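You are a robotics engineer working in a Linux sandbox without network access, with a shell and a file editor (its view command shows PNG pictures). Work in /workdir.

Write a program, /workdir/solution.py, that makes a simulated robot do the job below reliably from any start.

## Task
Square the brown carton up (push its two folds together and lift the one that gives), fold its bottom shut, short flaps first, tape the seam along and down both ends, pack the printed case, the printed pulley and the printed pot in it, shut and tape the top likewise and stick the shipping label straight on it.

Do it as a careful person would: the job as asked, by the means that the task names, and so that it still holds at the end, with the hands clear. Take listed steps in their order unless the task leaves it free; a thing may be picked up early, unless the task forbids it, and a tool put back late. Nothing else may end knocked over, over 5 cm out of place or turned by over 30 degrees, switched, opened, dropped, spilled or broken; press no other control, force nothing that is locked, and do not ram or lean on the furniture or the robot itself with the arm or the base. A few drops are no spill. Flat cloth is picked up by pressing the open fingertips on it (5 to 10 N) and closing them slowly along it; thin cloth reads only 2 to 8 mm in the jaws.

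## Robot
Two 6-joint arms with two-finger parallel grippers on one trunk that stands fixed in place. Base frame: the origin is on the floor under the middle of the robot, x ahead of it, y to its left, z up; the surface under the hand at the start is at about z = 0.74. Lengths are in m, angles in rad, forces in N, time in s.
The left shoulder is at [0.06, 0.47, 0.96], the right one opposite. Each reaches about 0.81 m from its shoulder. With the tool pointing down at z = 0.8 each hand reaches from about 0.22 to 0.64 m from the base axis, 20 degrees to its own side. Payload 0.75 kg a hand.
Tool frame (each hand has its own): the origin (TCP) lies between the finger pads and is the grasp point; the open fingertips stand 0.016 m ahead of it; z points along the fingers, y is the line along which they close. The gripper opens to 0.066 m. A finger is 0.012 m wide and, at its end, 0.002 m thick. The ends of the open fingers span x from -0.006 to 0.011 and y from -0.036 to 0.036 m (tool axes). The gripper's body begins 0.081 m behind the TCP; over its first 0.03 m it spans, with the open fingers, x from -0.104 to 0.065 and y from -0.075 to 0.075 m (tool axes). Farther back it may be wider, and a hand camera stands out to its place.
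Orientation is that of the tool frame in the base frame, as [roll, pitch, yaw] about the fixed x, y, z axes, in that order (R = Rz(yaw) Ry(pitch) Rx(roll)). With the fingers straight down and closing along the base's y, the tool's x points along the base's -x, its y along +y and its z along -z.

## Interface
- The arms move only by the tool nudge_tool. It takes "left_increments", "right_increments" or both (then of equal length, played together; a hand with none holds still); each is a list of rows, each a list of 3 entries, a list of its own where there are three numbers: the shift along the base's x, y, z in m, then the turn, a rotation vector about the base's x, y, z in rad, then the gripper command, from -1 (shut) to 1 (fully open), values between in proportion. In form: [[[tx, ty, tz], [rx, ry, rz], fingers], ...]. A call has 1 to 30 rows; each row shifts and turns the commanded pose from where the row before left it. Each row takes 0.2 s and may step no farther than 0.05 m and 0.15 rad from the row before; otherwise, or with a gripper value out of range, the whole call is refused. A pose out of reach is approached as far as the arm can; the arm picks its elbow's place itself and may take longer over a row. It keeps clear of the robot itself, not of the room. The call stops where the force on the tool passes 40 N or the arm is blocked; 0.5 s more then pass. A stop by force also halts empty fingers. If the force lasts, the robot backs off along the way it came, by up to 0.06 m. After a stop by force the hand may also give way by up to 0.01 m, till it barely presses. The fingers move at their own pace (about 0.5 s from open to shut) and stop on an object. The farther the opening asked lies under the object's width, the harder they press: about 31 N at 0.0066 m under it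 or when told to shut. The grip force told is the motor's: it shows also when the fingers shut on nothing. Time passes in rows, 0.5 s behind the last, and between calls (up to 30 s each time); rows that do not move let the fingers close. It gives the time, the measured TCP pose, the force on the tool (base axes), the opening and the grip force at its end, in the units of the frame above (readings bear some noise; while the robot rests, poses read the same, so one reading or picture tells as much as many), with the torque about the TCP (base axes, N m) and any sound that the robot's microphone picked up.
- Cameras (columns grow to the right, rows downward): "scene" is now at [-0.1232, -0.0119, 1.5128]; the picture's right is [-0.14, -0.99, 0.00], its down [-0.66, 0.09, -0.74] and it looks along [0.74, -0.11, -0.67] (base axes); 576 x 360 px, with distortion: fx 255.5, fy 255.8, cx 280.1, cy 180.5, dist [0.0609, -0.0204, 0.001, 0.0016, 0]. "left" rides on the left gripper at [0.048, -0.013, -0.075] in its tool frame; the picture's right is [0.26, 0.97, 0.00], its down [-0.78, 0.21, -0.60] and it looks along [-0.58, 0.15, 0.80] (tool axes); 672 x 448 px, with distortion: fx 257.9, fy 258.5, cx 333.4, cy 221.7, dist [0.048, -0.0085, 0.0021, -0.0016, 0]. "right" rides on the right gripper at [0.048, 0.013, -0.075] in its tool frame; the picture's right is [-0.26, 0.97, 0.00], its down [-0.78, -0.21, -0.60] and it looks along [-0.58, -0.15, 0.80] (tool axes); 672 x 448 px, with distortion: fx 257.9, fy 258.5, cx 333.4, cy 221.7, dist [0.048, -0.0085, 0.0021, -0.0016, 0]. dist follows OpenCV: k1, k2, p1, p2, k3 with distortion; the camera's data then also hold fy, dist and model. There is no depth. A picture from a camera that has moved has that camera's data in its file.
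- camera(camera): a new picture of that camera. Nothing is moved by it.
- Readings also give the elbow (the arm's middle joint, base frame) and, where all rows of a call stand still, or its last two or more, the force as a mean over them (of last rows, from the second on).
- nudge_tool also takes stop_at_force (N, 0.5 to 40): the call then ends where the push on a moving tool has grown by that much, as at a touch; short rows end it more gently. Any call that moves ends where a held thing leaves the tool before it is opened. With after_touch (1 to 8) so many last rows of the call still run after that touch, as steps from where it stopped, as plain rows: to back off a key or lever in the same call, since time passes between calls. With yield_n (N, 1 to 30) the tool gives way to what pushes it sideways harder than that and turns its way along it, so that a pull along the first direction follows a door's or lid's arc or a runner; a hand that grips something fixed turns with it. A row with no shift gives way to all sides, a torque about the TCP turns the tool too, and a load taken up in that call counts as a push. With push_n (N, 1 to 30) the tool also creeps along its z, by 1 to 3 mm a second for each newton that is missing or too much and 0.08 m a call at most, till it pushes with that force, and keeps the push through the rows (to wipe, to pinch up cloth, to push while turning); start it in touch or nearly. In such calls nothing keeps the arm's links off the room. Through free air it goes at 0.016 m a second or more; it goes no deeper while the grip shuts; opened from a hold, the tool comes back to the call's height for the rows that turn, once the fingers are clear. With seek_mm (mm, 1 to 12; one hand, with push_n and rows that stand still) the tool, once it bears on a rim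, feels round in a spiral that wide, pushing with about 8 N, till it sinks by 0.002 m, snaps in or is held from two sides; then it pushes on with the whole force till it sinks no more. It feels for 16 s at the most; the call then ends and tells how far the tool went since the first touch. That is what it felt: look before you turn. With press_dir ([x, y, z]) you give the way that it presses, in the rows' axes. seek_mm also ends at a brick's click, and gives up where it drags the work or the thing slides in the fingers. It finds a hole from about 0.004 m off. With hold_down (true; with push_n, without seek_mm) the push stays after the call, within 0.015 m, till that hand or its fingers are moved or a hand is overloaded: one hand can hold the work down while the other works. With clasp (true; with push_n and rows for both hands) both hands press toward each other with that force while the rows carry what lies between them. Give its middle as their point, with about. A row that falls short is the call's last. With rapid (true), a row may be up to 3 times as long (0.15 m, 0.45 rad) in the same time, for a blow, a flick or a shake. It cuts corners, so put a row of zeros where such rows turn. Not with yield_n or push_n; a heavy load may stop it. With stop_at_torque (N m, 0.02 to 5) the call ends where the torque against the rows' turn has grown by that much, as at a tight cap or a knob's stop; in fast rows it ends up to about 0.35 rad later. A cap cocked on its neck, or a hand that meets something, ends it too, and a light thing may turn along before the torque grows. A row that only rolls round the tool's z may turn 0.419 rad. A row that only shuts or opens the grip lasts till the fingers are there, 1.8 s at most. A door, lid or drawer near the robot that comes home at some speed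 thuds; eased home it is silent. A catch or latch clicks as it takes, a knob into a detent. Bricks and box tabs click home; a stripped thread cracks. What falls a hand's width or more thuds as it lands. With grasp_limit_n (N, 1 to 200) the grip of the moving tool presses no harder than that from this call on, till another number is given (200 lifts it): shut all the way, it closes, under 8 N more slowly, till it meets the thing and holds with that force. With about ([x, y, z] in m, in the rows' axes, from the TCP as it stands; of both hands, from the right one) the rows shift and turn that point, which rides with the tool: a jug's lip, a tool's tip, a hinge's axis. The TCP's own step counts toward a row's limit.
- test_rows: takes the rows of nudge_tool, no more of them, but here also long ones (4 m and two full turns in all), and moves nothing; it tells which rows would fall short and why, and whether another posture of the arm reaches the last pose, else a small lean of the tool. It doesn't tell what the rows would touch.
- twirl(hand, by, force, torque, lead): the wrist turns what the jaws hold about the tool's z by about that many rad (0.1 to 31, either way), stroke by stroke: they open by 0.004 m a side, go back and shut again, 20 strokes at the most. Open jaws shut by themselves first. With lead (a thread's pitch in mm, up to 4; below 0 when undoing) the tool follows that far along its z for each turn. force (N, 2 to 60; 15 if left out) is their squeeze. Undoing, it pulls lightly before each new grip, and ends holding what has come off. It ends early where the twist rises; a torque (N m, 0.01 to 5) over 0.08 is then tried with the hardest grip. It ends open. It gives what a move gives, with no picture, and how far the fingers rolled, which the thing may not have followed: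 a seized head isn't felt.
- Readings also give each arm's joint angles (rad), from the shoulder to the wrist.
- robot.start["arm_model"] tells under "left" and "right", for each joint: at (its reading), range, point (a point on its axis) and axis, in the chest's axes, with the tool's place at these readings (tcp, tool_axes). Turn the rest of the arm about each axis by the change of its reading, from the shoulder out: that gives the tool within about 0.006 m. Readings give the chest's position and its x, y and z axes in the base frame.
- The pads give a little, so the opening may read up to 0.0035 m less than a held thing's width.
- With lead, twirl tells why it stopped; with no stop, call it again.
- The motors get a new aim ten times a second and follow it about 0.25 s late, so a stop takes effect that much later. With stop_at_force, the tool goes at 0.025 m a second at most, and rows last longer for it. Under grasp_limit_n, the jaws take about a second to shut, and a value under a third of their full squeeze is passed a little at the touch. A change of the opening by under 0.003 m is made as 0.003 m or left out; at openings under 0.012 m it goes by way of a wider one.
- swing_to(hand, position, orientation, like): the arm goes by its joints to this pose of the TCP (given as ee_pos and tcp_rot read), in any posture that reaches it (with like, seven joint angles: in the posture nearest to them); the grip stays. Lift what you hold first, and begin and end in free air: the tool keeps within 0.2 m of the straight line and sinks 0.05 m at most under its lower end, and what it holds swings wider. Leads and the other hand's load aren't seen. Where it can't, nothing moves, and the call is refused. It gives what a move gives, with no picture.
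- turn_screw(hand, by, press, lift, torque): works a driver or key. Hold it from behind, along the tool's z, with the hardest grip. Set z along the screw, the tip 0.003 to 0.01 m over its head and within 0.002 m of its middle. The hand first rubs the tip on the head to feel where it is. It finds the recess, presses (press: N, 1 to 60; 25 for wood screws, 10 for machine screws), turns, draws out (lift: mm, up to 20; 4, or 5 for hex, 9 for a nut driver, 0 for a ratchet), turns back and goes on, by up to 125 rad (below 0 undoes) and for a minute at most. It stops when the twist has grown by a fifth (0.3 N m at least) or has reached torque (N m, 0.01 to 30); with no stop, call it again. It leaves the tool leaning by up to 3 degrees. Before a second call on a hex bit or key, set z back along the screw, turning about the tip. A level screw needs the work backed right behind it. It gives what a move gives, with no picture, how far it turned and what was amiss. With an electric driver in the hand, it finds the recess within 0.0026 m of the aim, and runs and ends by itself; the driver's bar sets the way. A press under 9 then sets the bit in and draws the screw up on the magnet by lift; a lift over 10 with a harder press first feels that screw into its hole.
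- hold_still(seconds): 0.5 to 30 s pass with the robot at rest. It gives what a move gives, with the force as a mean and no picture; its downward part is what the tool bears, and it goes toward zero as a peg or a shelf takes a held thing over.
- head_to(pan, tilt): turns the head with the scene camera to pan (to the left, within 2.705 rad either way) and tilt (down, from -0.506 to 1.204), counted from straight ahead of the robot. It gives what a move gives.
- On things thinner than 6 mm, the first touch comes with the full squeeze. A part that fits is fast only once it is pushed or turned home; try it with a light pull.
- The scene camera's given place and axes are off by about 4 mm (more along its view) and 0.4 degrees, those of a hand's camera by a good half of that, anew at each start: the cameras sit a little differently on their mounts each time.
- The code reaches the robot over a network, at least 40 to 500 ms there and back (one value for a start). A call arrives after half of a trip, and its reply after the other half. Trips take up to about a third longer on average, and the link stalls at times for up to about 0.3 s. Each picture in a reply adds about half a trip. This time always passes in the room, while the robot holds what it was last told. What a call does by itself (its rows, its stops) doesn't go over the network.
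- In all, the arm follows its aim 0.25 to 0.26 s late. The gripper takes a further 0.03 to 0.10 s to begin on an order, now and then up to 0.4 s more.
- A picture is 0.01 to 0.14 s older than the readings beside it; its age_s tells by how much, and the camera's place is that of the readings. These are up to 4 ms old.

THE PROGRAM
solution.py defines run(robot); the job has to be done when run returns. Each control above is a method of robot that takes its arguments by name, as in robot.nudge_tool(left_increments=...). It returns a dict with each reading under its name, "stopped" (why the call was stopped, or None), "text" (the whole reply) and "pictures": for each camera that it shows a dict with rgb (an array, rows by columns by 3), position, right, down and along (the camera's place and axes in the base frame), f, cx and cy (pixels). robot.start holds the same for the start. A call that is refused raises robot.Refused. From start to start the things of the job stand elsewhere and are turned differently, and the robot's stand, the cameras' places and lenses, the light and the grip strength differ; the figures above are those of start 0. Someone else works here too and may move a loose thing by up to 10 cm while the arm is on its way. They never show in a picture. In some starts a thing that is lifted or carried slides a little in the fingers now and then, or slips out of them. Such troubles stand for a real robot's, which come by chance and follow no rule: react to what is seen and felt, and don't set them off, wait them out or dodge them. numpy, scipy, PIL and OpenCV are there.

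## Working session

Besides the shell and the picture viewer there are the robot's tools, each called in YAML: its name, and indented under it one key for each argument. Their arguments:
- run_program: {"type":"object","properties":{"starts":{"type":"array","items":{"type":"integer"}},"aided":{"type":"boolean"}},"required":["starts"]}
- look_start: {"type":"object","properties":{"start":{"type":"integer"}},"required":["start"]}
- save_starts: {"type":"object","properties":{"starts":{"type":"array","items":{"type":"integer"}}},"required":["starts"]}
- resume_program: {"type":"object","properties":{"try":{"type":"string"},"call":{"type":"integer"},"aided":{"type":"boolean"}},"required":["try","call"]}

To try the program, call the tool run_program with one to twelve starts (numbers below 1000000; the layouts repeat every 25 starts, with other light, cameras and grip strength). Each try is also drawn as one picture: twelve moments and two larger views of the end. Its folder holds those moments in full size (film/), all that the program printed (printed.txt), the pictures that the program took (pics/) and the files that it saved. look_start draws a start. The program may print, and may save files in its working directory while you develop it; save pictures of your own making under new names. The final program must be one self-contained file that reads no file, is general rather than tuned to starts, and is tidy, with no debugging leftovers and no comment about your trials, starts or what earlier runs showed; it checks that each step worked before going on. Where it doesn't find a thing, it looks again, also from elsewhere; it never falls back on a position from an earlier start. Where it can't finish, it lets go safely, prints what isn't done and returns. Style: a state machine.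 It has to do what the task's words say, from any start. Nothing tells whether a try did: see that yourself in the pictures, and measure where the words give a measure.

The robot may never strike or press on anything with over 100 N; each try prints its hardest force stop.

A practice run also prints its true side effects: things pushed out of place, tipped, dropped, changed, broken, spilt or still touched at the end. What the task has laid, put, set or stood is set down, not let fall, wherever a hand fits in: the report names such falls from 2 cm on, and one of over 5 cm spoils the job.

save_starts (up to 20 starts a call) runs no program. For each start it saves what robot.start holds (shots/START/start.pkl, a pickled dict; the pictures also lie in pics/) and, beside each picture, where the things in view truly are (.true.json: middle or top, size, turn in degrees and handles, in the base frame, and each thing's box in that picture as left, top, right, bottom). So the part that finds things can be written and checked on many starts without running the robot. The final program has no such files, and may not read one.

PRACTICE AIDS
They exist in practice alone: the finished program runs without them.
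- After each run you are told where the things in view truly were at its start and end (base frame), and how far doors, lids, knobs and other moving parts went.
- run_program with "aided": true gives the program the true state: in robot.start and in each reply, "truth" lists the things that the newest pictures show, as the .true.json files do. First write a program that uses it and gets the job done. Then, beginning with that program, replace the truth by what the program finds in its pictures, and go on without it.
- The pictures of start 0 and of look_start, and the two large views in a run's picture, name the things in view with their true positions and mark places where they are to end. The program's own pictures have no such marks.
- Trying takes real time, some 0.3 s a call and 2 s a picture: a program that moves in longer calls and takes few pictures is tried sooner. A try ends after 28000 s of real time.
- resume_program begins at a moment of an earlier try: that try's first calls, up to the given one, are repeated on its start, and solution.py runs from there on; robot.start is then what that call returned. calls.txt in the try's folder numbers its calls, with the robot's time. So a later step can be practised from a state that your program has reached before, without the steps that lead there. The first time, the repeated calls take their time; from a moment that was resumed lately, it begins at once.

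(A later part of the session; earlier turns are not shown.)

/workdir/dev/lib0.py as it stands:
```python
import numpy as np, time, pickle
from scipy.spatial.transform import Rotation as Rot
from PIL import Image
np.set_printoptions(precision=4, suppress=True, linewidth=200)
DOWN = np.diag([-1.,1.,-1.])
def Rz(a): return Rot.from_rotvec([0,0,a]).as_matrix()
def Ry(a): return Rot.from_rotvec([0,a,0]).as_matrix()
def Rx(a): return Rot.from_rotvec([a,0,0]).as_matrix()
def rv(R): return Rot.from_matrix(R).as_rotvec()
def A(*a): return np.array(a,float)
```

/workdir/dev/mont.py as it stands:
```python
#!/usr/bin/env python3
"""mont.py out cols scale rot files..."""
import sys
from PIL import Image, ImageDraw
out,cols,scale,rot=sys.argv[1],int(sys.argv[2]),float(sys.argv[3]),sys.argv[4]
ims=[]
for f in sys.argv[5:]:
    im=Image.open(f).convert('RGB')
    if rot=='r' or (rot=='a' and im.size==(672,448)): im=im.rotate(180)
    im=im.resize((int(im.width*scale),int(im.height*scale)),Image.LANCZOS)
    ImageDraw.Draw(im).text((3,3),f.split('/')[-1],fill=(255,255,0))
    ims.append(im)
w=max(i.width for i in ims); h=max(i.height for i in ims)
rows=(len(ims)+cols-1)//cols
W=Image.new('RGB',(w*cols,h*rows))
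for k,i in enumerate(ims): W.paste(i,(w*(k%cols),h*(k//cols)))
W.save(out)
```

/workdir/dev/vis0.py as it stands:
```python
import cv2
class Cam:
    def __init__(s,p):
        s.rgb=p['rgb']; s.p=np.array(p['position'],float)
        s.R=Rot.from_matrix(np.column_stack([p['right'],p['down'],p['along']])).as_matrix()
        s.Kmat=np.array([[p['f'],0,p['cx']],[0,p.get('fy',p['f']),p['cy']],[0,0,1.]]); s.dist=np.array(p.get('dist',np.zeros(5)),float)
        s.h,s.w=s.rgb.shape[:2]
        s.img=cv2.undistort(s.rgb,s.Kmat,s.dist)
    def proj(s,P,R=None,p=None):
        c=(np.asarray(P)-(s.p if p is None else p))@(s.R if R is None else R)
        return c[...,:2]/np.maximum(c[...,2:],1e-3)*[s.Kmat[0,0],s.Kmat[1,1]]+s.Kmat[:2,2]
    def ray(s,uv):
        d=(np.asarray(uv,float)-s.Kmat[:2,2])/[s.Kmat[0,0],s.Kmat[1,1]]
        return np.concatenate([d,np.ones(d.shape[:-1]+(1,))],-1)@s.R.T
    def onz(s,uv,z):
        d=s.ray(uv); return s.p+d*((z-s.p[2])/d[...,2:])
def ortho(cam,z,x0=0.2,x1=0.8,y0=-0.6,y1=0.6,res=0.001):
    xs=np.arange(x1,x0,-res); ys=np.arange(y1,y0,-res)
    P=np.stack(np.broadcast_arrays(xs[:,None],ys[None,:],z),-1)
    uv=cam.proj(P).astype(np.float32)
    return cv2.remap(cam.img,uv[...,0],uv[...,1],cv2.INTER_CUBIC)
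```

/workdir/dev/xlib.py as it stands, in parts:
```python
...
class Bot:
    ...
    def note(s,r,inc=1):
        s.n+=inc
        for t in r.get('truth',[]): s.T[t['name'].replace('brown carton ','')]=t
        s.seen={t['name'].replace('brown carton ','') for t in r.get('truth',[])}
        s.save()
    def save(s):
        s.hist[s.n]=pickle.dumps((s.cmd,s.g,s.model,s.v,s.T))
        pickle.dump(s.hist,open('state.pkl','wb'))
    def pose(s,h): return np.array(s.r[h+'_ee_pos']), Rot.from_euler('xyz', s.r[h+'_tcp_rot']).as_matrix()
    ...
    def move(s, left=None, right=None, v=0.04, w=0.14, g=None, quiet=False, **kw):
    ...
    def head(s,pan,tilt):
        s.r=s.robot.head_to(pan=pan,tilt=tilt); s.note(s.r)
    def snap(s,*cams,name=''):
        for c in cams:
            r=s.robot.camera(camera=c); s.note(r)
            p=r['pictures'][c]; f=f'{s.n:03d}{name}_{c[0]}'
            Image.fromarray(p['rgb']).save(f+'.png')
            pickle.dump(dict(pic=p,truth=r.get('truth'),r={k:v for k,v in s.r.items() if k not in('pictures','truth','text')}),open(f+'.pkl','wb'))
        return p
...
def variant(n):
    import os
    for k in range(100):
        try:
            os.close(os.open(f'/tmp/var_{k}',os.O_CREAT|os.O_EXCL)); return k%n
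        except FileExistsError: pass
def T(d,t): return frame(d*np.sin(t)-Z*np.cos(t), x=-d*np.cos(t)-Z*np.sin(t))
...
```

run_program:
  starts: [1]

```text
start 1: the program ran to its end; ended at 12 s after 6 calls; force stops 0; side effects: none; picture: runs/017_start1/film.png
truly, at the start (base frame, m): brown carton middle [0.452, -0.015, 0.742], turned -88.0 degrees; printed case middle [0.542, 0.395, 0.763], turned -153.0 degrees; brown carton inside top [0.407, -0.016, 0.818], turned -88.0 degrees; printed pulley middle [0.576, 0.306, 0.764], turned -159.0 degrees; printed pot middle [0.609, 0.218, 0.769], turned -159.0 degrees; shipping label middle [0.654, -0.294, 0.815], turned -97.0 degrees; brown carton back bottom flap middle [0.368, -0.168, 0.751], turned to 0.0 degrees (shut 90.0, open 0.0); brown carton back wall middle [0.457, -0.165, 0.751], turned to 178.0 degrees (shut 90.0, open 0.0); brown carton front bottom flap middle [0.363, -0.018, 0.742], turned to 0.0 degrees (shut 90.0, open 0.0); brown carton left bottom flap middle [0.366, 0.017, 0.748], turned to 0.0 degrees (shut 90.0, open 0.0); brown carton left wall middle [0.451, 0.02, 0.748], turned to 2.0 degrees (shut 90.0, open 0.0); parts board middle [0.576, 0.306, 0.744], turned -159.0 degrees; brown carton back top flap middle [0.546, -0.162, 0.751], turned to 0.0 degrees (shut 90.0, open 0.0); brown carton left top flap middle [0.535, 0.023, 0.748], turned to 0.0 degrees (shut 90.0, open 0.0); brown carton front top flap middle [0.541, -0.012, 0.742], turned to 0.0 degrees (shut 90.0, open 0.0)
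truly, at the end (base frame, m): printed case middle [0.542, 0.395, 0.763], turned -153.0 degrees; brown carton inside top [0.407, -0.016, 0.818], turned -88.0 degrees; printed pulley middle [0.576, 0.306, 0.764], turned -159.0 degrees; printed pot middle [0.609, 0.218, 0.769], turned -159.0 degrees; shipping label middle [0.654, -0.294, 0.815], turned -97.0 degrees; brown carton front bottom flap middle [0.363, -0.018, 0.742], turned to 0.0 degrees (shut 90.0, open 0.0); brown carton left bottom flap middle [0.366, 0.017, 0.748], turned to 0.0 degrees (shut 90.0, open 0.0); brown carton back bottom flap middle [0.368, -0.168, 0.751], turned to 0.0 degrees (shut 90.0, open 0.0); brown carton left wall middle [0.451, 0.02, 0.748], turned to 2.0 degrees (shut 90.0, open 0.0); brown carton back wall middle [0.457, -0.165, 0.751], turned to 178.0 degrees (shut 90.0, open 0.0); brown carton front top flap middle [0.541, -0.012, 0.742], turned to 0.0 degrees (shut 90.0, open 0.0); brown carton left top flap middle [0.535, 0.023, 0.748], turned to 0.0 degrees (shut 90.0, open 0.0); brown carton back top flap middle [0.546, -0.162, 0.751], turned to 0.0 degrees (shut 90.0, open 0.0); label feeder middle [0.68, -0.297, 0.777], turned -97.0 degrees
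truly, parts that move: brown carton back bottom flap turns from 90 (shut) to 0 (open) degrees: 0 at the start, 0 to 0 on the way, 0 at the end; brown carton back wall turns from 90 (shut) to 0 (open) degrees: 178 at the start, 178 to 178 on the way, 178 at the end; brown carton front bottom flap turns from 90 (shut) to 0 (open) degrees: 0 at the start, 0 to 0 on the way, 0 at the end; brown carton left bottom flap turns from 90 (shut) to 0 (open) degrees: 0 at the start, 0 to 0 on the way, 0 at the end; brown carton left wall turns from 90 (shut) to 0 (open) degrees: 2 at the start, 2 to 2 on the way, 2 at the end; brown carton back top flap turns from 90 (shut) to 0 (open) degrees: 0 at the start, 0 to 0 on the way, 0 at the end; brown carton left top flap turns from 90 (shut) to 0 (open) degrees: 0 at the start, 0 to 0 on the way, 0 at the end; brown carton front top flap turns from 90 (shut) to 0 (open) degrees: 0 at the start, 0 to 0 on the way, 0 at the end
#1 l [0.369 0.018 1.03 ] e[0. 1. 6.] a[-0.  0. -1.] F[2. 1. 3.] w0.0661 0.1
#1 r [ 0.359 -0.074  0.954] e[-1. -3.  4.] a[ 0. -0.  0.] F[-3. -4.  2.] w0.0661 0.0
#3 r [ 0.358 -0.072  0.953] e[-2. -2.  3.] a[ 0.  2. -1.] F[ -8. -12.  -3.] w0.0661 0.2
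#5 r [ 0.358 -0.072  0.953] e[-2. -2.  3.] a[ 0.  2. -0.] F[ -7. -11.  -3.] w0.0 15.4
```

```bash
cd /workdir/runs/017_start1; python3 ../../dev/mont.py /tmp/m.png 3 1 r 0*_l.png
```

```text
(no output)
```

View /tmp/m.png

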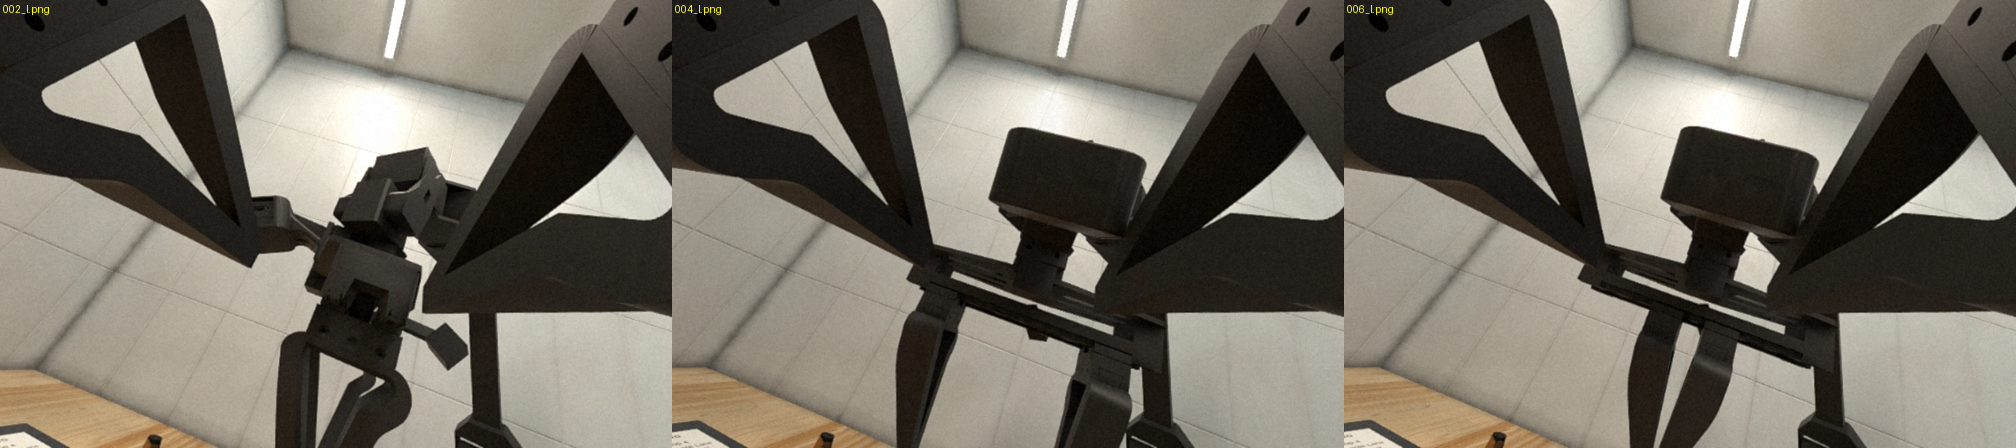

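```bash
cd /workdir/runs/004_start0; python3 ../../dev/mont.py /tmp/m.png 3 1 r n1.png n2.png n3.png
```

```text
(no output)
```

View /tmp/m.png

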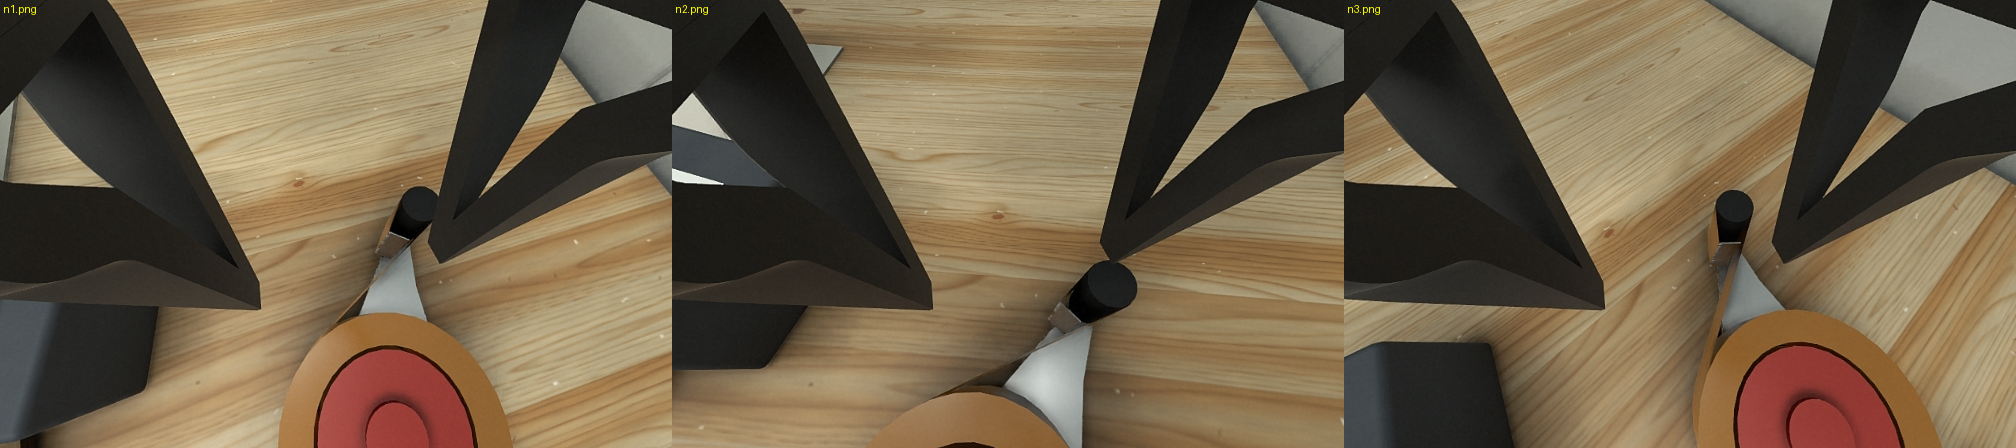

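```bash
cd /workdir; cat > /tmp/a.py <<'E'
exec(open('/workdir/dev/xlib.py').read()); exec(open('/workdir/dev/vis0.py').read())
d=pickle.load(open('runs/013_start1/005_r.pkl','rb')); c=Cam(d['pic'])
p=np.array(d['r']['right_ee_pos']); R=Rot.from_euler('xyz',d['r']['right_tcp_rot']).as_matrix()
print(R.T@(c.p-p))
res=0.0002; xs=np.arange(-0.03,0.06,res); zs=np.arange(-0.08,0.03,res)
ims=[]
for y in (-0.033,0.033):
    P=np.stack(np.broadcast_arrays(xs[None,:],y,zs[:,None]),-1)@R.T+p
    uv=c.proj(P).astype(np.float32); im=cv2.remap(c.img,uv[...,0],uv[...,1],cv2.INTER_CUBIC)
    im=(255*(im/255.)**0.55).astype(np.uint8)
    im[:,::50]//=2; im[::50]//=2; im[:,150]=(255,0,0); im[400]=(255,0,0); ims.append(im)
Image.fromarray(np.hstack(ims)).save('/tmp/m.png')
E
python3 /tmp/a.py
```

```text
[ 0.0474  0.0121 -0.074 ]
```

View /tmp/m.png

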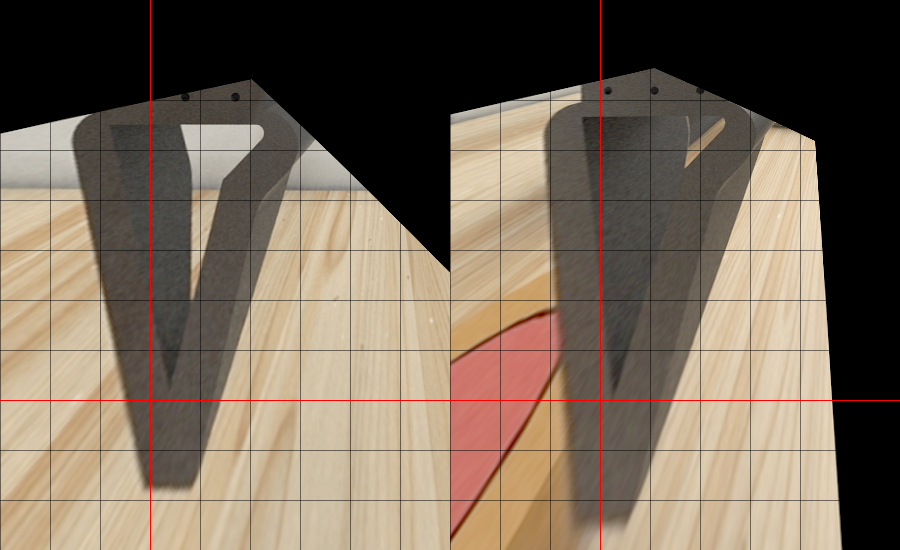

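```bash
cd /workdir; rm -f /tmp/var_*; cat > solution.py <<'E'
exec(open('/workdir/dev/xlib.py').read())
def run(robot):
    b=Bot(robot); k=variant(3)
    tl,tr=[(11,11),(45,0),(11,30)][k]; print('variant',tl,tr)
    b.head(-0.1,0.85)
    c=A(*b.T['brown carton']['centre']); c[2]=0.74; a=rad(b.T['brown carton']['yaw'])
    u=A(np.cos(a),np.sin(a),0); v=np.cross(Z,u)
    b.v.update(c=c,u=u,v=v)
    def th(): 
        C=b.T['brown carton']; print(f"   #{b.n} th={b.T['left wall']['now']} c={C['centre']} tilt={C['tilt']} FL={np.round(b.r['left_ft_force'])} FR={np.round(b.r['right_ft_force'])} zL={b.pose('left')[0][2]:.3f} zR={b.pose('right')[0][2]:.3f} yR={b.pose('right')[0][1]:.3f}/{b.cmd['right'][0][1]:.3f}")
    RL=T(u,rad(tl)); RR=T(-u,rad(tr))
    tipL=RL@A(0.004,0,0.016); tipR=RR@A(0.004,0,0.016)
    L0=c-0.11*u; R0=c+0.26*u
    b.go(left=(L0-0.025*u-tipL+0.06*Z,RL), right=(R0+0.025*u-tipR+0.06*Z,RR),quiet=True)
    b.move(left=(L0-0.025*u-tipL+0.012*Z,RL), right=(R0+0.025*u-tipR+0.012*Z,RR),quiet=True)
    still=[[[0,0,0],[0,0,0],1]]*8
    b.r=robot.nudge_tool(left_increments=still,right_increments=still,push_n=4,press_dir=[0,0,-1]); b.note(b.r); print(b.r['text'][-500:]); th()
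    def rows(d,n): return [[list(map(float,d/n)),[0,0,0],1]]*n
    b.r=robot.nudge_tool(left_increments=rows(0.03*u,6),right_increments=rows(-0.03*u,6),push_n=4,press_dir=[0,0,-1]); b.note(b.r); th()
    for h in H: b.cmd[h]=b.pose(h)
    for i in range(7):
        r=b.move(left=(b.cmd['left'][0]+0.006*u,None),right=(b.cmd['right'][0]-0.006*u,None),v=0.004,quiet=True); th()
        if r['stopped'] or b.T['left wall']['now']>8: break
    b.snap('left','right')
E
```

```text
(no output)
```

run_program:
  starts: [1,26,51]
  aided: true

```text
start 1: the program ran to its end; ended at 17 s after 10 calls; force stops 1, the hardest at 40 N; side effects: carton is still touched; carton right is still touched; carton back is still touched; carton left is still touched; picture: runs/018_start1/film.png
truly, at the start (base frame, m): brown carton middle [0.452, -0.015, 0.742], turned -88.0 degrees; printed case middle [0.542, 0.395, 0.763], turned -153.0 degrees; brown carton inside top [0.407, -0.016, 0.818], turned -88.0 degrees; printed pulley middle [0.576, 0.306, 0.764], turned -159.0 degrees; printed pot middle [0.609, 0.218, 0.769], turned -159.0 degrees; shipping label middle [0.654, -0.294, 0.815], turned -97.0 degrees; brown carton back bottom flap middle [0.368, -0.168, 0.751], turned to 0.0 degrees (shut 90.0, open 0.0); brown carton back wall middle [0.457, -0.165, 0.751], turned to 178.0 degrees (shut 90.0, open 0.0); brown carton front bottom flap middle [0.363, -0.018, 0.742], turned to 0.0 degrees (shut 90.0, open 0.0); brown carton left bottom flap middle [0.366, 0.017, 0.748], turned to 0.0 degrees (shut 90.0, open 0.0); brown carton left wall middle [0.451, 0.02, 0.748], turned to 2.0 degrees (shut 90.0, open 0.0); parts board middle [0.576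, 0.306, 0.744], turned -159.0 degrees; brown carton back top flap middle [0.546, -0.162, 0.751], turned to 0.0 degrees (shut 90.0, open 0.0); brown carton left top flap middle [0.535, 0.023, 0.748], turned to 0.0 degrees (shut 90.0, open 0.0); brown carton front top flap middle [0.541, -0.012, 0.742], turned to 0.0 degrees (shut 90.0, open 0.0)
truly, at the end (base frame, m): brown carton middle [0.453, -0.011, 0.742], turned -88.0 degrees; printed case middle [0.542, 0.395, 0.763], turned -153.0 degrees; brown carton inside top [0.409, -0.013, 0.818], turned -88.0 degrees; printed pulley middle [0.576, 0.306, 0.764], turned -159.0 degrees; printed pot middle [0.609, 0.218, 0.769], turned -159.0 degrees; shipping label middle [0.654, -0.294, 0.815], turned -97.0 degrees; brown carton left wall middle [0.452, 0.024, 0.748], turned to 2.0 degrees (shut 90.0, open 0.0); brown carton right wall middle [0.461, -0.196, 0.744], turned to 2.0 degrees (shut 90.0, open 0.0); brown carton left top flap middle [0.537, 0.027, 0.748], turned to 0.0 degrees (shut 90.0, open 0.0); brown carton right bottom flap middle [0.376, -0.2, 0.744], turned to -0.0 degrees (shut 90.0, open 0.0); brown carton back wall middle [0.46, -0.161, 0.751], turned to 178.0 degrees (shut 90.0, open 0.0); brown carton right top flap middle [0.546, -0.193, 0.744], turned to -0.0 degrees (shut 90.0, open 0.0); brown carton left bottom flap middle [0.367, 0.02, 0.748], turned to 0.0 degrees (shut 90.0, open 0.0); brown carton front top flap middle [0.542, -0.008, 0.742], turned to 0.0 degrees (shut 90.0, open 0.0); brown carton back bottom flap middle [0.371, -0.165, 0.751], turned to 0.0 degrees (shut 90.0, open 0.0); brown carton back top flap middle [0.548, -0.157, 0.751], turned to 0.0 degrees (shut 90.0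, open 0.0)
truly, parts that move: brown carton back bottom flap turns from 90 (shut) to 0 (open) degrees: 0 at the start, 0 to 0 on the way, 0 at the end; brown carton back wall turns from 90 (shut) to 0 (open) degrees: 178 at the start, 178 to 178 on the way, 178 at the end; brown carton front bottom flap turns from 90 (shut) to 0 (open) degrees: 0 at the start, 0 to 0.1 on the way, 0.1 at the end; brown carton left bottom flap turns from 90 (shut) to 0 (open) degrees: 0 at the start, 0 to 0 on the way, 0 at the end; brown carton left wall turns from 90 (shut) to 0 (open) degrees: 2 at the start, 2 to 2 on the way, 2 at the end; brown carton back top flap turns from 90 (shut) to 0 (open) degrees: 0 at the start, 0 to 0 on the way, 0 at the end; brown carton left top flap turns from 90 (shut) to 0 (open) degrees: 0 at the start, 0 to 0 on the way, 0 at the end; brown carton front top flap turns from 90 (shut) to 0 (open) degrees: 0 at the start, 0 to 0 on the way, 0 at the end
variant 11 30
an force: [-0.24, -0.87, 6.63]
right_moment: [0.02, -0.01, 0.1]
right_gripper_width: 0.0641
right_grasp_force: 0.0
right_joint angles: [0.152, 0.632, 0.0, 1.824, 0.782, 0.815, -2.051]
right_elbow: [0.2821, -0.4361, 1.1671]
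left joints allow a turn about the tool's z of: [1.92, -4.014]
right joints allow a turn about the tool's z of: [5.061, -0.873]
chest position: [-0.0003, 0.0001, 0.96]
chest axes: [[1.0, 0.0, 0.0006], [0.0, 1.0, -0.0001], [-0.0006, 0.0001, 1.0]]
head pan, tilt: [-0.099, 0.852]
   #4 th=2.0 c=[0.452, -0.015, 0.742] tilt=0 FL=[-4.  4. 12.] FR=[-2. -3. 12.] zL=0.758 zR=0.764 yR=-0.305/-0.304
   #5 th=2.0 c=[0.45, -0.009, 0.742] tilt=0 FL=[-10.  16.   8.] FR=[-8. -8.  4.] zL=0.759 zR=0.765 yR=-0.284/-0.304
   #6 th=2.0 c=[0.45, -0.01, 0.742] tilt=0 FL=[-13.  22.  10.] FR=[ -7. -13.   5.] zL=0.759 zR=0.764 yR=-0.284/-0.278
   #7 th=2.0 c=[0.452, -0.011, 0.742] tilt=0 FL=[-14.  29.  16.] FR=[ -7. -19.   6.] zL=0.758 zR=0.764 yR=-0.285/-0.272
  STOP stopped in row 2 (left hand): the force on the tool passed its limit at 40 N (the readings are from after the stop); the commanded pose is now the measured one
   #8 th=2.0 c=[0.453, -0.011, 0.742] tilt=0 FL=[-5.  5.  3.] FR=[-2.  0.  1.] zL=0.759 zR=0.764 yR=-0.286/-0.286

start 26: the program ran to its end; ended at 16 s after 11 calls; force stops 1, the hardest at 40 N; side effects: carton is still touched; carton back is still touched; carton left is still touched; picture: runs/018_start26/film.png
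truly, at the start (base frame, m): brown carton middle [0.452, -0.015, 0.742], turned -88.0 degrees; printed case middle [0.542, 0.395, 0.763], turned -153.0 degrees; brown carton inside top [0.407, -0.016, 0.818], turned -88.0 degrees; printed pulley middle [0.576, 0.306, 0.764], turned -159.0 degrees; printed pot middle [0.609, 0.218, 0.769], turned -159.0 degrees; shipping label middle [0.654, -0.294, 0.815], turned -97.0 degrees; brown carton front bottom flap middle [0.363, -0.018, 0.742], turned to 0.0 degrees (shut 90.0, open 0.0); brown carton left bottom flap middle [0.366, 0.017, 0.748], turned to 0.0 degrees (shut 90.0, open 0.0); brown carton back bottom flap middle [0.368, -0.168, 0.751], turned to 0.0 degrees (shut 90.0, open 0.0); brown carton left wall middle [0.451, 0.02, 0.748], turned to 2.0 degrees (shut 90.0, open 0.0); brown carton back wall middle [0.457, -0.165, 0.751], turned to 178.0 degrees (shut 90.0, open 0.0); brown carton left top flap middle [0.535, 0.023, 0.748], turned to 0.0 degrees (shut 90.0, open 0.0); brown carton front top flap middle [0.541, -0.012, 0.742], turned to 0.0 degrees (shut 90.0, open 0.0); brown carton back top flap middle [0.546, -0.162, 0.751], turned to 0.0 degrees (shut 90.0, open 0.0); parts board middle [0.576, 0.306, 0.744], turned -159.0 degrees
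truly, at the end (base frame, m): brown carton middle [0.455, -0.011, 0.742], turned -88.0 degrees; printed case middle [0.542, 0.395, 0.763], turned -153.0 degrees; brown carton inside top [0.41, -0.013, 0.818], turned -88.0 degrees; printed pulley middle [0.576, 0.306, 0.764], turned -159.0 degrees; printed pot middle [0.609, 0.218, 0.769], turned -159.0 degrees; shipping label middle [0.654, -0.294, 0.815], turned -97.0 degrees; brown carton left wall middle [0.453, 0.024, 0.748], turned to 2.0 degrees (shut 90.0, open 0.0); brown carton right wall middle [0.463, -0.196, 0.744], turned to 2.0 degrees (shut 90.0, open 0.0); brown carton left top flap middle [0.538, 0.027, 0.748], turned to 0.0 degrees (shut 90.0, open 0.0); brown carton back wall middle [0.461, -0.161, 0.751], turned to 178.0 degrees (shut 90.0, open 0.0); brown carton right bottom flap middle [0.378, -0.2, 0.744], turned to -0.0 degrees (shut 90.0, open 0.0); brown carton right top flap middle [0.548, -0.193, 0.744], turned to -0.0 degrees (shut 90.0, open 0.0); brown carton left bottom flap middle [0.368, 0.02, 0.748], turned to 0.0 degrees (shut 90.0, open 0.0); brown carton front top flap middle [0.544, -0.008, 0.742], turned to 0.0 degrees (shut 90.0, open 0.0); brown carton back bottom flap middle [0.372, -0.165, 0.751], turned to 0.0 degrees (shut 90.0, open 0.0); brown carton back top flap middle [0.55, -0.157, 0.751], turned to 0.0 degrees (shut 90.0, open 0.0)
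truly, parts that move: brown carton front bottom flap turns from 90 (shut) to 0 (open) degrees: 0 at the start, 0 to 0.1 on the way, 0.1 at the end; brown carton left bottom flap turns from 90 (shut) to 0 (open) degrees: 0 at the start, 0 to 0 on the way, 0 at the end; brown carton back bottom flap turns from 90 (shut) to 0 (open) degrees: 0 at the start, 0 to 0 on the way, 0 at the end; brown carton left wall turns from 90 (shut) to 0 (open) degrees: 2 at the start, 2 to 2 on the way, 2 at the end; brown carton back wall turns from 90 (shut) to 0 (open) degrees: 178 at the start, 178 to 178 on the way, 178 at the end; brown carton left top flap turns from 90 (shut) to 0 (open) degrees: 0 at the start, 0 to 0 on the way, 0 at the end; brown carton front top flap turns from 90 (shut) to 0 (open) degrees: 0 at the start, 0 to 0 on the way, 0 at the end; brown carton back top flap turns from 90 (shut) to 0 (open) degrees: 0 at the start, 0 to 0 on the way, 0 at the end
variant 11 11
ight_mean force: [-0.45, 0.22, 6.1]
right_moment: [-0.18, 0.05, 0.02]
right_gripper_width: 0.065
right_grasp_force: 0.0
right_joint angles: [0.311, 0.611, 0.0, 1.761, 0.297, 0.763, -1.51]
right_elbow: [0.27, -0.4032, 1.1722]
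left joints allow a turn about the tool's z of: [1.92, -4.014]
right joints allow a turn about the tool's z of: [4.538, -1.396]
chest position: [-0.0006, 0.0, 0.9601]
chest axes: [[1.0, 0.0, 0.0005], [0.0, 1.0, -0.0001], [-0.0005, 0.0001, 1.0]]
head pan, tilt: [-0.098, 0.85]
   #4 th=2.0 c=[0.452, -0.015, 0.742] tilt=0 FL=[-5.  4. 12.] FR=[-4. -1. 14.] zL=0.759 zR=0.761 yR=-0.299/-0.299
   #5 th=2.0 c=[0.45, -0.01, 0.742] tilt=0 FL=[-10.  14.   7.] FR=[ -8. -10.   7.] zL=0.759 zR=0.761 yR=-0.279/-0.299
   #6 th=2.0 c=[0.45, -0.01, 0.742] tilt=0 FL=[-14.  20.  11.] FR=[-11. -17.  10.] zL=0.759 zR=0.761 yR=-0.279/-0.273
   #7 th=2.0 c=[0.452, -0.011, 0.742] tilt=0 FL=[-16.  27.  14.] FR=[-10. -20.  10.] zL=0.759 zR=0.761 yR=-0.279/-0.267
   #8 th=2.0 c=[0.454, -0.011, 0.742] tilt=0 FL=[-17.  32.  15.] FR=[-12. -24.  13.] zL=0.759 zR=0.761 yR=-0.280/-0.261
  STOP stopped in row 2 (left hand): the force on the tool passed its limit at 40 N (the readings are from after the stop); the commanded pose is now the measured one
   #9 th=2.0 c=[0.455, -0.011, 0.742] tilt=0 FL=[-1.  1.  4.] FR=[-1. -1.  2.] zL=0.759 zR=0.761 yR=-0.280/-0.280

start 51: the program ran to its end; ended at 15 s after 10 calls; force stops 1, the hardest at 40 N; side effects: carton back is still touched; carton left is still touched; picture: runs/018_start51/film.png
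truly, at the start (base frame, m): brown carton middle [0.452, -0.015, 0.742], turned -88.0 degrees; printed case middle [0.542, 0.395, 0.763], turned -153.0 degrees; brown carton inside top [0.407, -0.016, 0.818], turned -88.0 degrees; printed pulley middle [0.576, 0.306, 0.764], turned -159.0 degrees; printed pot middle [0.609, 0.218, 0.769], turned -159.0 degrees; shipping label middle [0.654, -0.294, 0.815], turned -97.0 degrees; brown carton back bottom flap middle [0.368, -0.168, 0.751], turned to 0.0 degrees (shut 90.0, open 0.0); brown carton back wall middle [0.457, -0.165, 0.751], turned to 178.0 degrees (shut 90.0, open 0.0); brown carton front bottom flap middle [0.363, -0.018, 0.742], turned to 0.0 degrees (shut 90.0, open 0.0); brown carton left bottom flap middle [0.366, 0.017, 0.748], turned to 0.0 degrees (shut 90.0, open 0.0); brown carton left wall middle [0.451, 0.02, 0.748], turned to 2.0 degrees (shut 90.0, open 0.0); brown carton back top flap middle [0.546, -0.162, 0.751], turned to 0.0 degrees (shut 90.0, open 0.0); brown carton front top flap middle [0.541, -0.012, 0.742], turned to 0.0 degrees (shut 90.0, open 0.0); brown carton left top flap middle [0.535, 0.023, 0.748], turned to 0.0 degrees (shut 90.0, open 0.0); parts board middle [0.576, 0.306, 0.744], turned -159.0 degrees
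truly, at the end (base frame, m): brown carton middle [0.462, -0.012, 0.742], turned -89.0 degrees; printed case middle [0.542, 0.395, 0.763], turned -153.0 degrees; brown carton inside top [0.417, -0.012, 0.818], turned -89.0 degrees; printed pot middle [0.609, 0.218, 0.769], turned -159.0 degrees; shipping label middle [0.654, -0.294, 0.815], turned -97.0 degrees; brown carton right wall middle [0.463, -0.197, 0.744], turned to 2.0 degrees (shut 90.0, open 0.0); brown carton left wall middle [0.461, 0.023, 0.748], turned to 2.0 degrees (shut 90.0, open 0.0); brown carton right top flap middle [0.548, -0.196, 0.744], turned to -0.0 degrees (shut 90.0, open 0.0); brown carton back wall middle [0.463, -0.162, 0.751], turned to 178.0 degrees (shut 90.0, open 0.0); brown carton left top flap middle [0.546, 0.024, 0.748], turned to 0.0 degrees (shut 90.0, open 0.0); brown carton left bottom flap middle [0.376, 0.022, 0.748], turned to 0.0 degrees (shut 90.0, open 0.0); brown carton right bottom flap middle [0.378, -0.198, 0.744], turned to -0.0 degrees (shut 90.0, open 0.0); brown carton back top flap middle [0.552, -0.161, 0.751], turned to 0.0 degrees (shut 90.0, open 0.0); brown carton front top flap middle [0.55, -0.011, 0.742], turned to 0.1 degrees (shut 90.0, open 0.0); brown carton back bottom flap middle [0.374, -0.163, 0.751], turned to 0.0 degrees (shut 90.0, open 0.0); brown carton front bottom flap middle [0.373, -0.013, 0.742], turned to 0.1 degrees (shut 90.0, open 0.0)
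truly, parts that move: brown carton back bottom flap turns from 90 (shut) to 0 (open) degrees: 0 at the start, 0 to 0 on the way, 0 at the end; brown carton back wall turns from 90 (shut) to 0 (open) degrees: 178 at the start, 178 to 178 on the way, 178 at the end; brown carton front bottom flap turns from 90 (shut) to 0 (open) degrees: 0 at the start, 0 to 0.1 on the way, 0.1 at the end; brown carton left bottom flap turns from 90 (shut) to 0 (open) degrees: 0 at the start, 0 to 0 on the way, 0 at the end; brown carton left wall turns from 90 (shut) to 0 (open) degrees: 2 at the start, 2 to 2 on the way, 2 at the end; brown carton back top flap turns from 90 (shut) to 0 (open) degrees: 0 at the start, 0 to 0 on the way, 0 at the end; brown carton front top flap turns from 90 (shut) to 0 (open) degrees: 0 at the start, 0 to 0.1 on the way, 0.1 at the end; brown carton left top flap turns from 90 (shut) to 0 (open) degrees: 0 at the start, 0 to 0 on the way, 0 at the end
variant 45 0
force: [1.23, 0.84, 4.29]
right_moment: [-0.14, 0.07, -0.03]
right_gripper_width: 0.0655
right_grasp_force: 0.0
right_joint angles: [0.401, 0.639, 0.0, 1.698, 0.023, 0.826, -1.222]
right_elbow: [0.2691, -0.3821, 1.165]
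left joints allow a turn about the tool's z of: [0.873, -5.236]
right joints allow a turn about the tool's z of: [4.189, -1.745]
chest position: [-0.0002, -0.0001, 0.9601]
chest axes: [[1.0, 0.0, 0.0003], [0.0, 1.0, -0.0001], [-0.0003, 0.0001, 1.0]]
head pan, tilt: [-0.098, 0.848]
   #4 th=2.0 c=[0.452, -0.015, 0.742] tilt=0 FL=[-7.  5. 10.] FR=[-2. -0.  7.] zL=0.755 zR=0.758 yR=-0.295/-0.296
   #5 th=2.0 c=[0.453, -0.01, 0.742] tilt=0 FL=[-11.  15.  10.] FR=[-11. -13.   7.] zL=0.756 zR=0.758 yR=-0.278/-0.296
   #6 th=2.0 c=[0.456, -0.01, 0.742] tilt=0 FL=[-14.  22.  13.] FR=[-12. -18.   9.] zL=0.755 zR=0.758 yR=-0.278/-0.272
   #7 th=2.0 c=[0.459, -0.011, 0.742] tilt=0 FL=[-15.  27.  16.] FR=[-13. -23.  11.] zL=0.755 zR=0.758 yR=-0.279/-0.266
  STOP stopped in row 2 (left hand): the force on the tool passed its limit at 40 N (the readings are from after the stop); the commanded pose is now the measured one
   #8 th=2.0 c=[0.462, -0.012, 0.742] tilt=0 FL=[-2.  3.  4.] FR=[-3. -2.  2.] zL=0.756 zR=0.758 yR=-0.280/-0.280
```

```bash
cd /workdir; rm -f /tmp/var_*; cat >> dev/xlib.py <<'E'
def _raw(s,**kw):
    s.r=s.robot.nudge_tool(**kw); s.note(s.r)
    if s.r['stopped']: print('  STOP',s.r['stopped'])
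    return s.r
Bot.raw=_raw
def rows(d,n,g=1,a=(0,0,0)): return [[[float(x)/n for x in d],[float(x)/n for x in a],g]]*n
E
cat > solution.py <<'E'
exec(open('/workdir/dev/xlib.py').read())
def run(robot):
    b=Bot(robot); k=variant(3)
    tl,tr,follow=[(11,11,1),(22,48,0),(22,11,2)][k]; print('variant',tl,tr)
    b.head(-0.1,0.85)
    c=A(*b.T['brown carton']['centre']); c[2]=0.74; a=rad(b.T['brown carton']['yaw'])
    u=A(np.cos(a),np.sin(a),0); v=np.cross(Z,u)
    b.v.update(c=c,u=u,v=v)
    def th(): 
        C=b.T['brown carton']; print(f" #{b.n} th={b.T['left wall']['now']} tilt={C['tilt']} FL={np.round(b.r['left_ft_force'])} FR={np.round(b.r['right_ft_force'])}"); return b.T['left wall']['now']>8
    RL=T(u,rad(tl)); RR=T(-u,rad(tr)); tip=A(0.0,0,0.016)
    L0=c-0.11*u; R0=c+0.26*u
    b.go(left=(L0-0.02*u-RL@tip+0.06*Z,RL), right=(R0+0.02*u-RR@tip+0.06*Z,RR),quiet=True)
    b.move(left=(L0-0.02*u-RL@tip+0.015*Z,RL), right=(R0+0.02*u-RR@tip+0.015*Z,RR),quiet=True)
    b.raw(left_increments=rows([0,0,0],8),right_increments=rows([0,0,0],8),push_n=3,press_dir=[0,0,-1])
    b.raw(left_increments=rows(0.03*u,6),right_increments=rows(-0.03*u,6),push_n=3,press_dir=[0,0,-1]); th()
    PL=b.pose('left')[0]+RL@tip; PR=b.pose('right')[0]+RR@tip
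    b.cmd['left']=(b.pose('left')[0]+0.008*u-0.004*Z,RL); b.cmd['right']=(b.pose('right')[0]-0.008*u-0.004*Z,RR)
    def at(beta,sq):
        be=rad(beta); d=u*np.cos(be)+Z*np.sin(be)
        Rl=T(u,rad(tl+(beta if follow==1 else 0))); Rr=T(-u,rad(tr-(beta if follow else 0)))
        L=np.linalg.norm(PR-PL)
        return dict(left=(PL+sq*d*A(1,1,0)-0.004*Z-Rl@tip,Rl),right=(PL+(L-sq)*d+(PR[2]-PL[2])*Z+(0.01*Z if beta else 0)-Rr@tip,Rr))
    for beta in (6,18,30):
        for sq in (0.012,0.02,0.028,0.036):
            r=b.move(**at(beta,sq),v=0.008,quiet=True)
            if th(): b.snap('left','right','scene'); return
            if r['stopped']:
                for h in H: b.cmd[h]=b.pose(h)
                break
    b.snap('left','right','scene')
E
```

```text
(no output)
```

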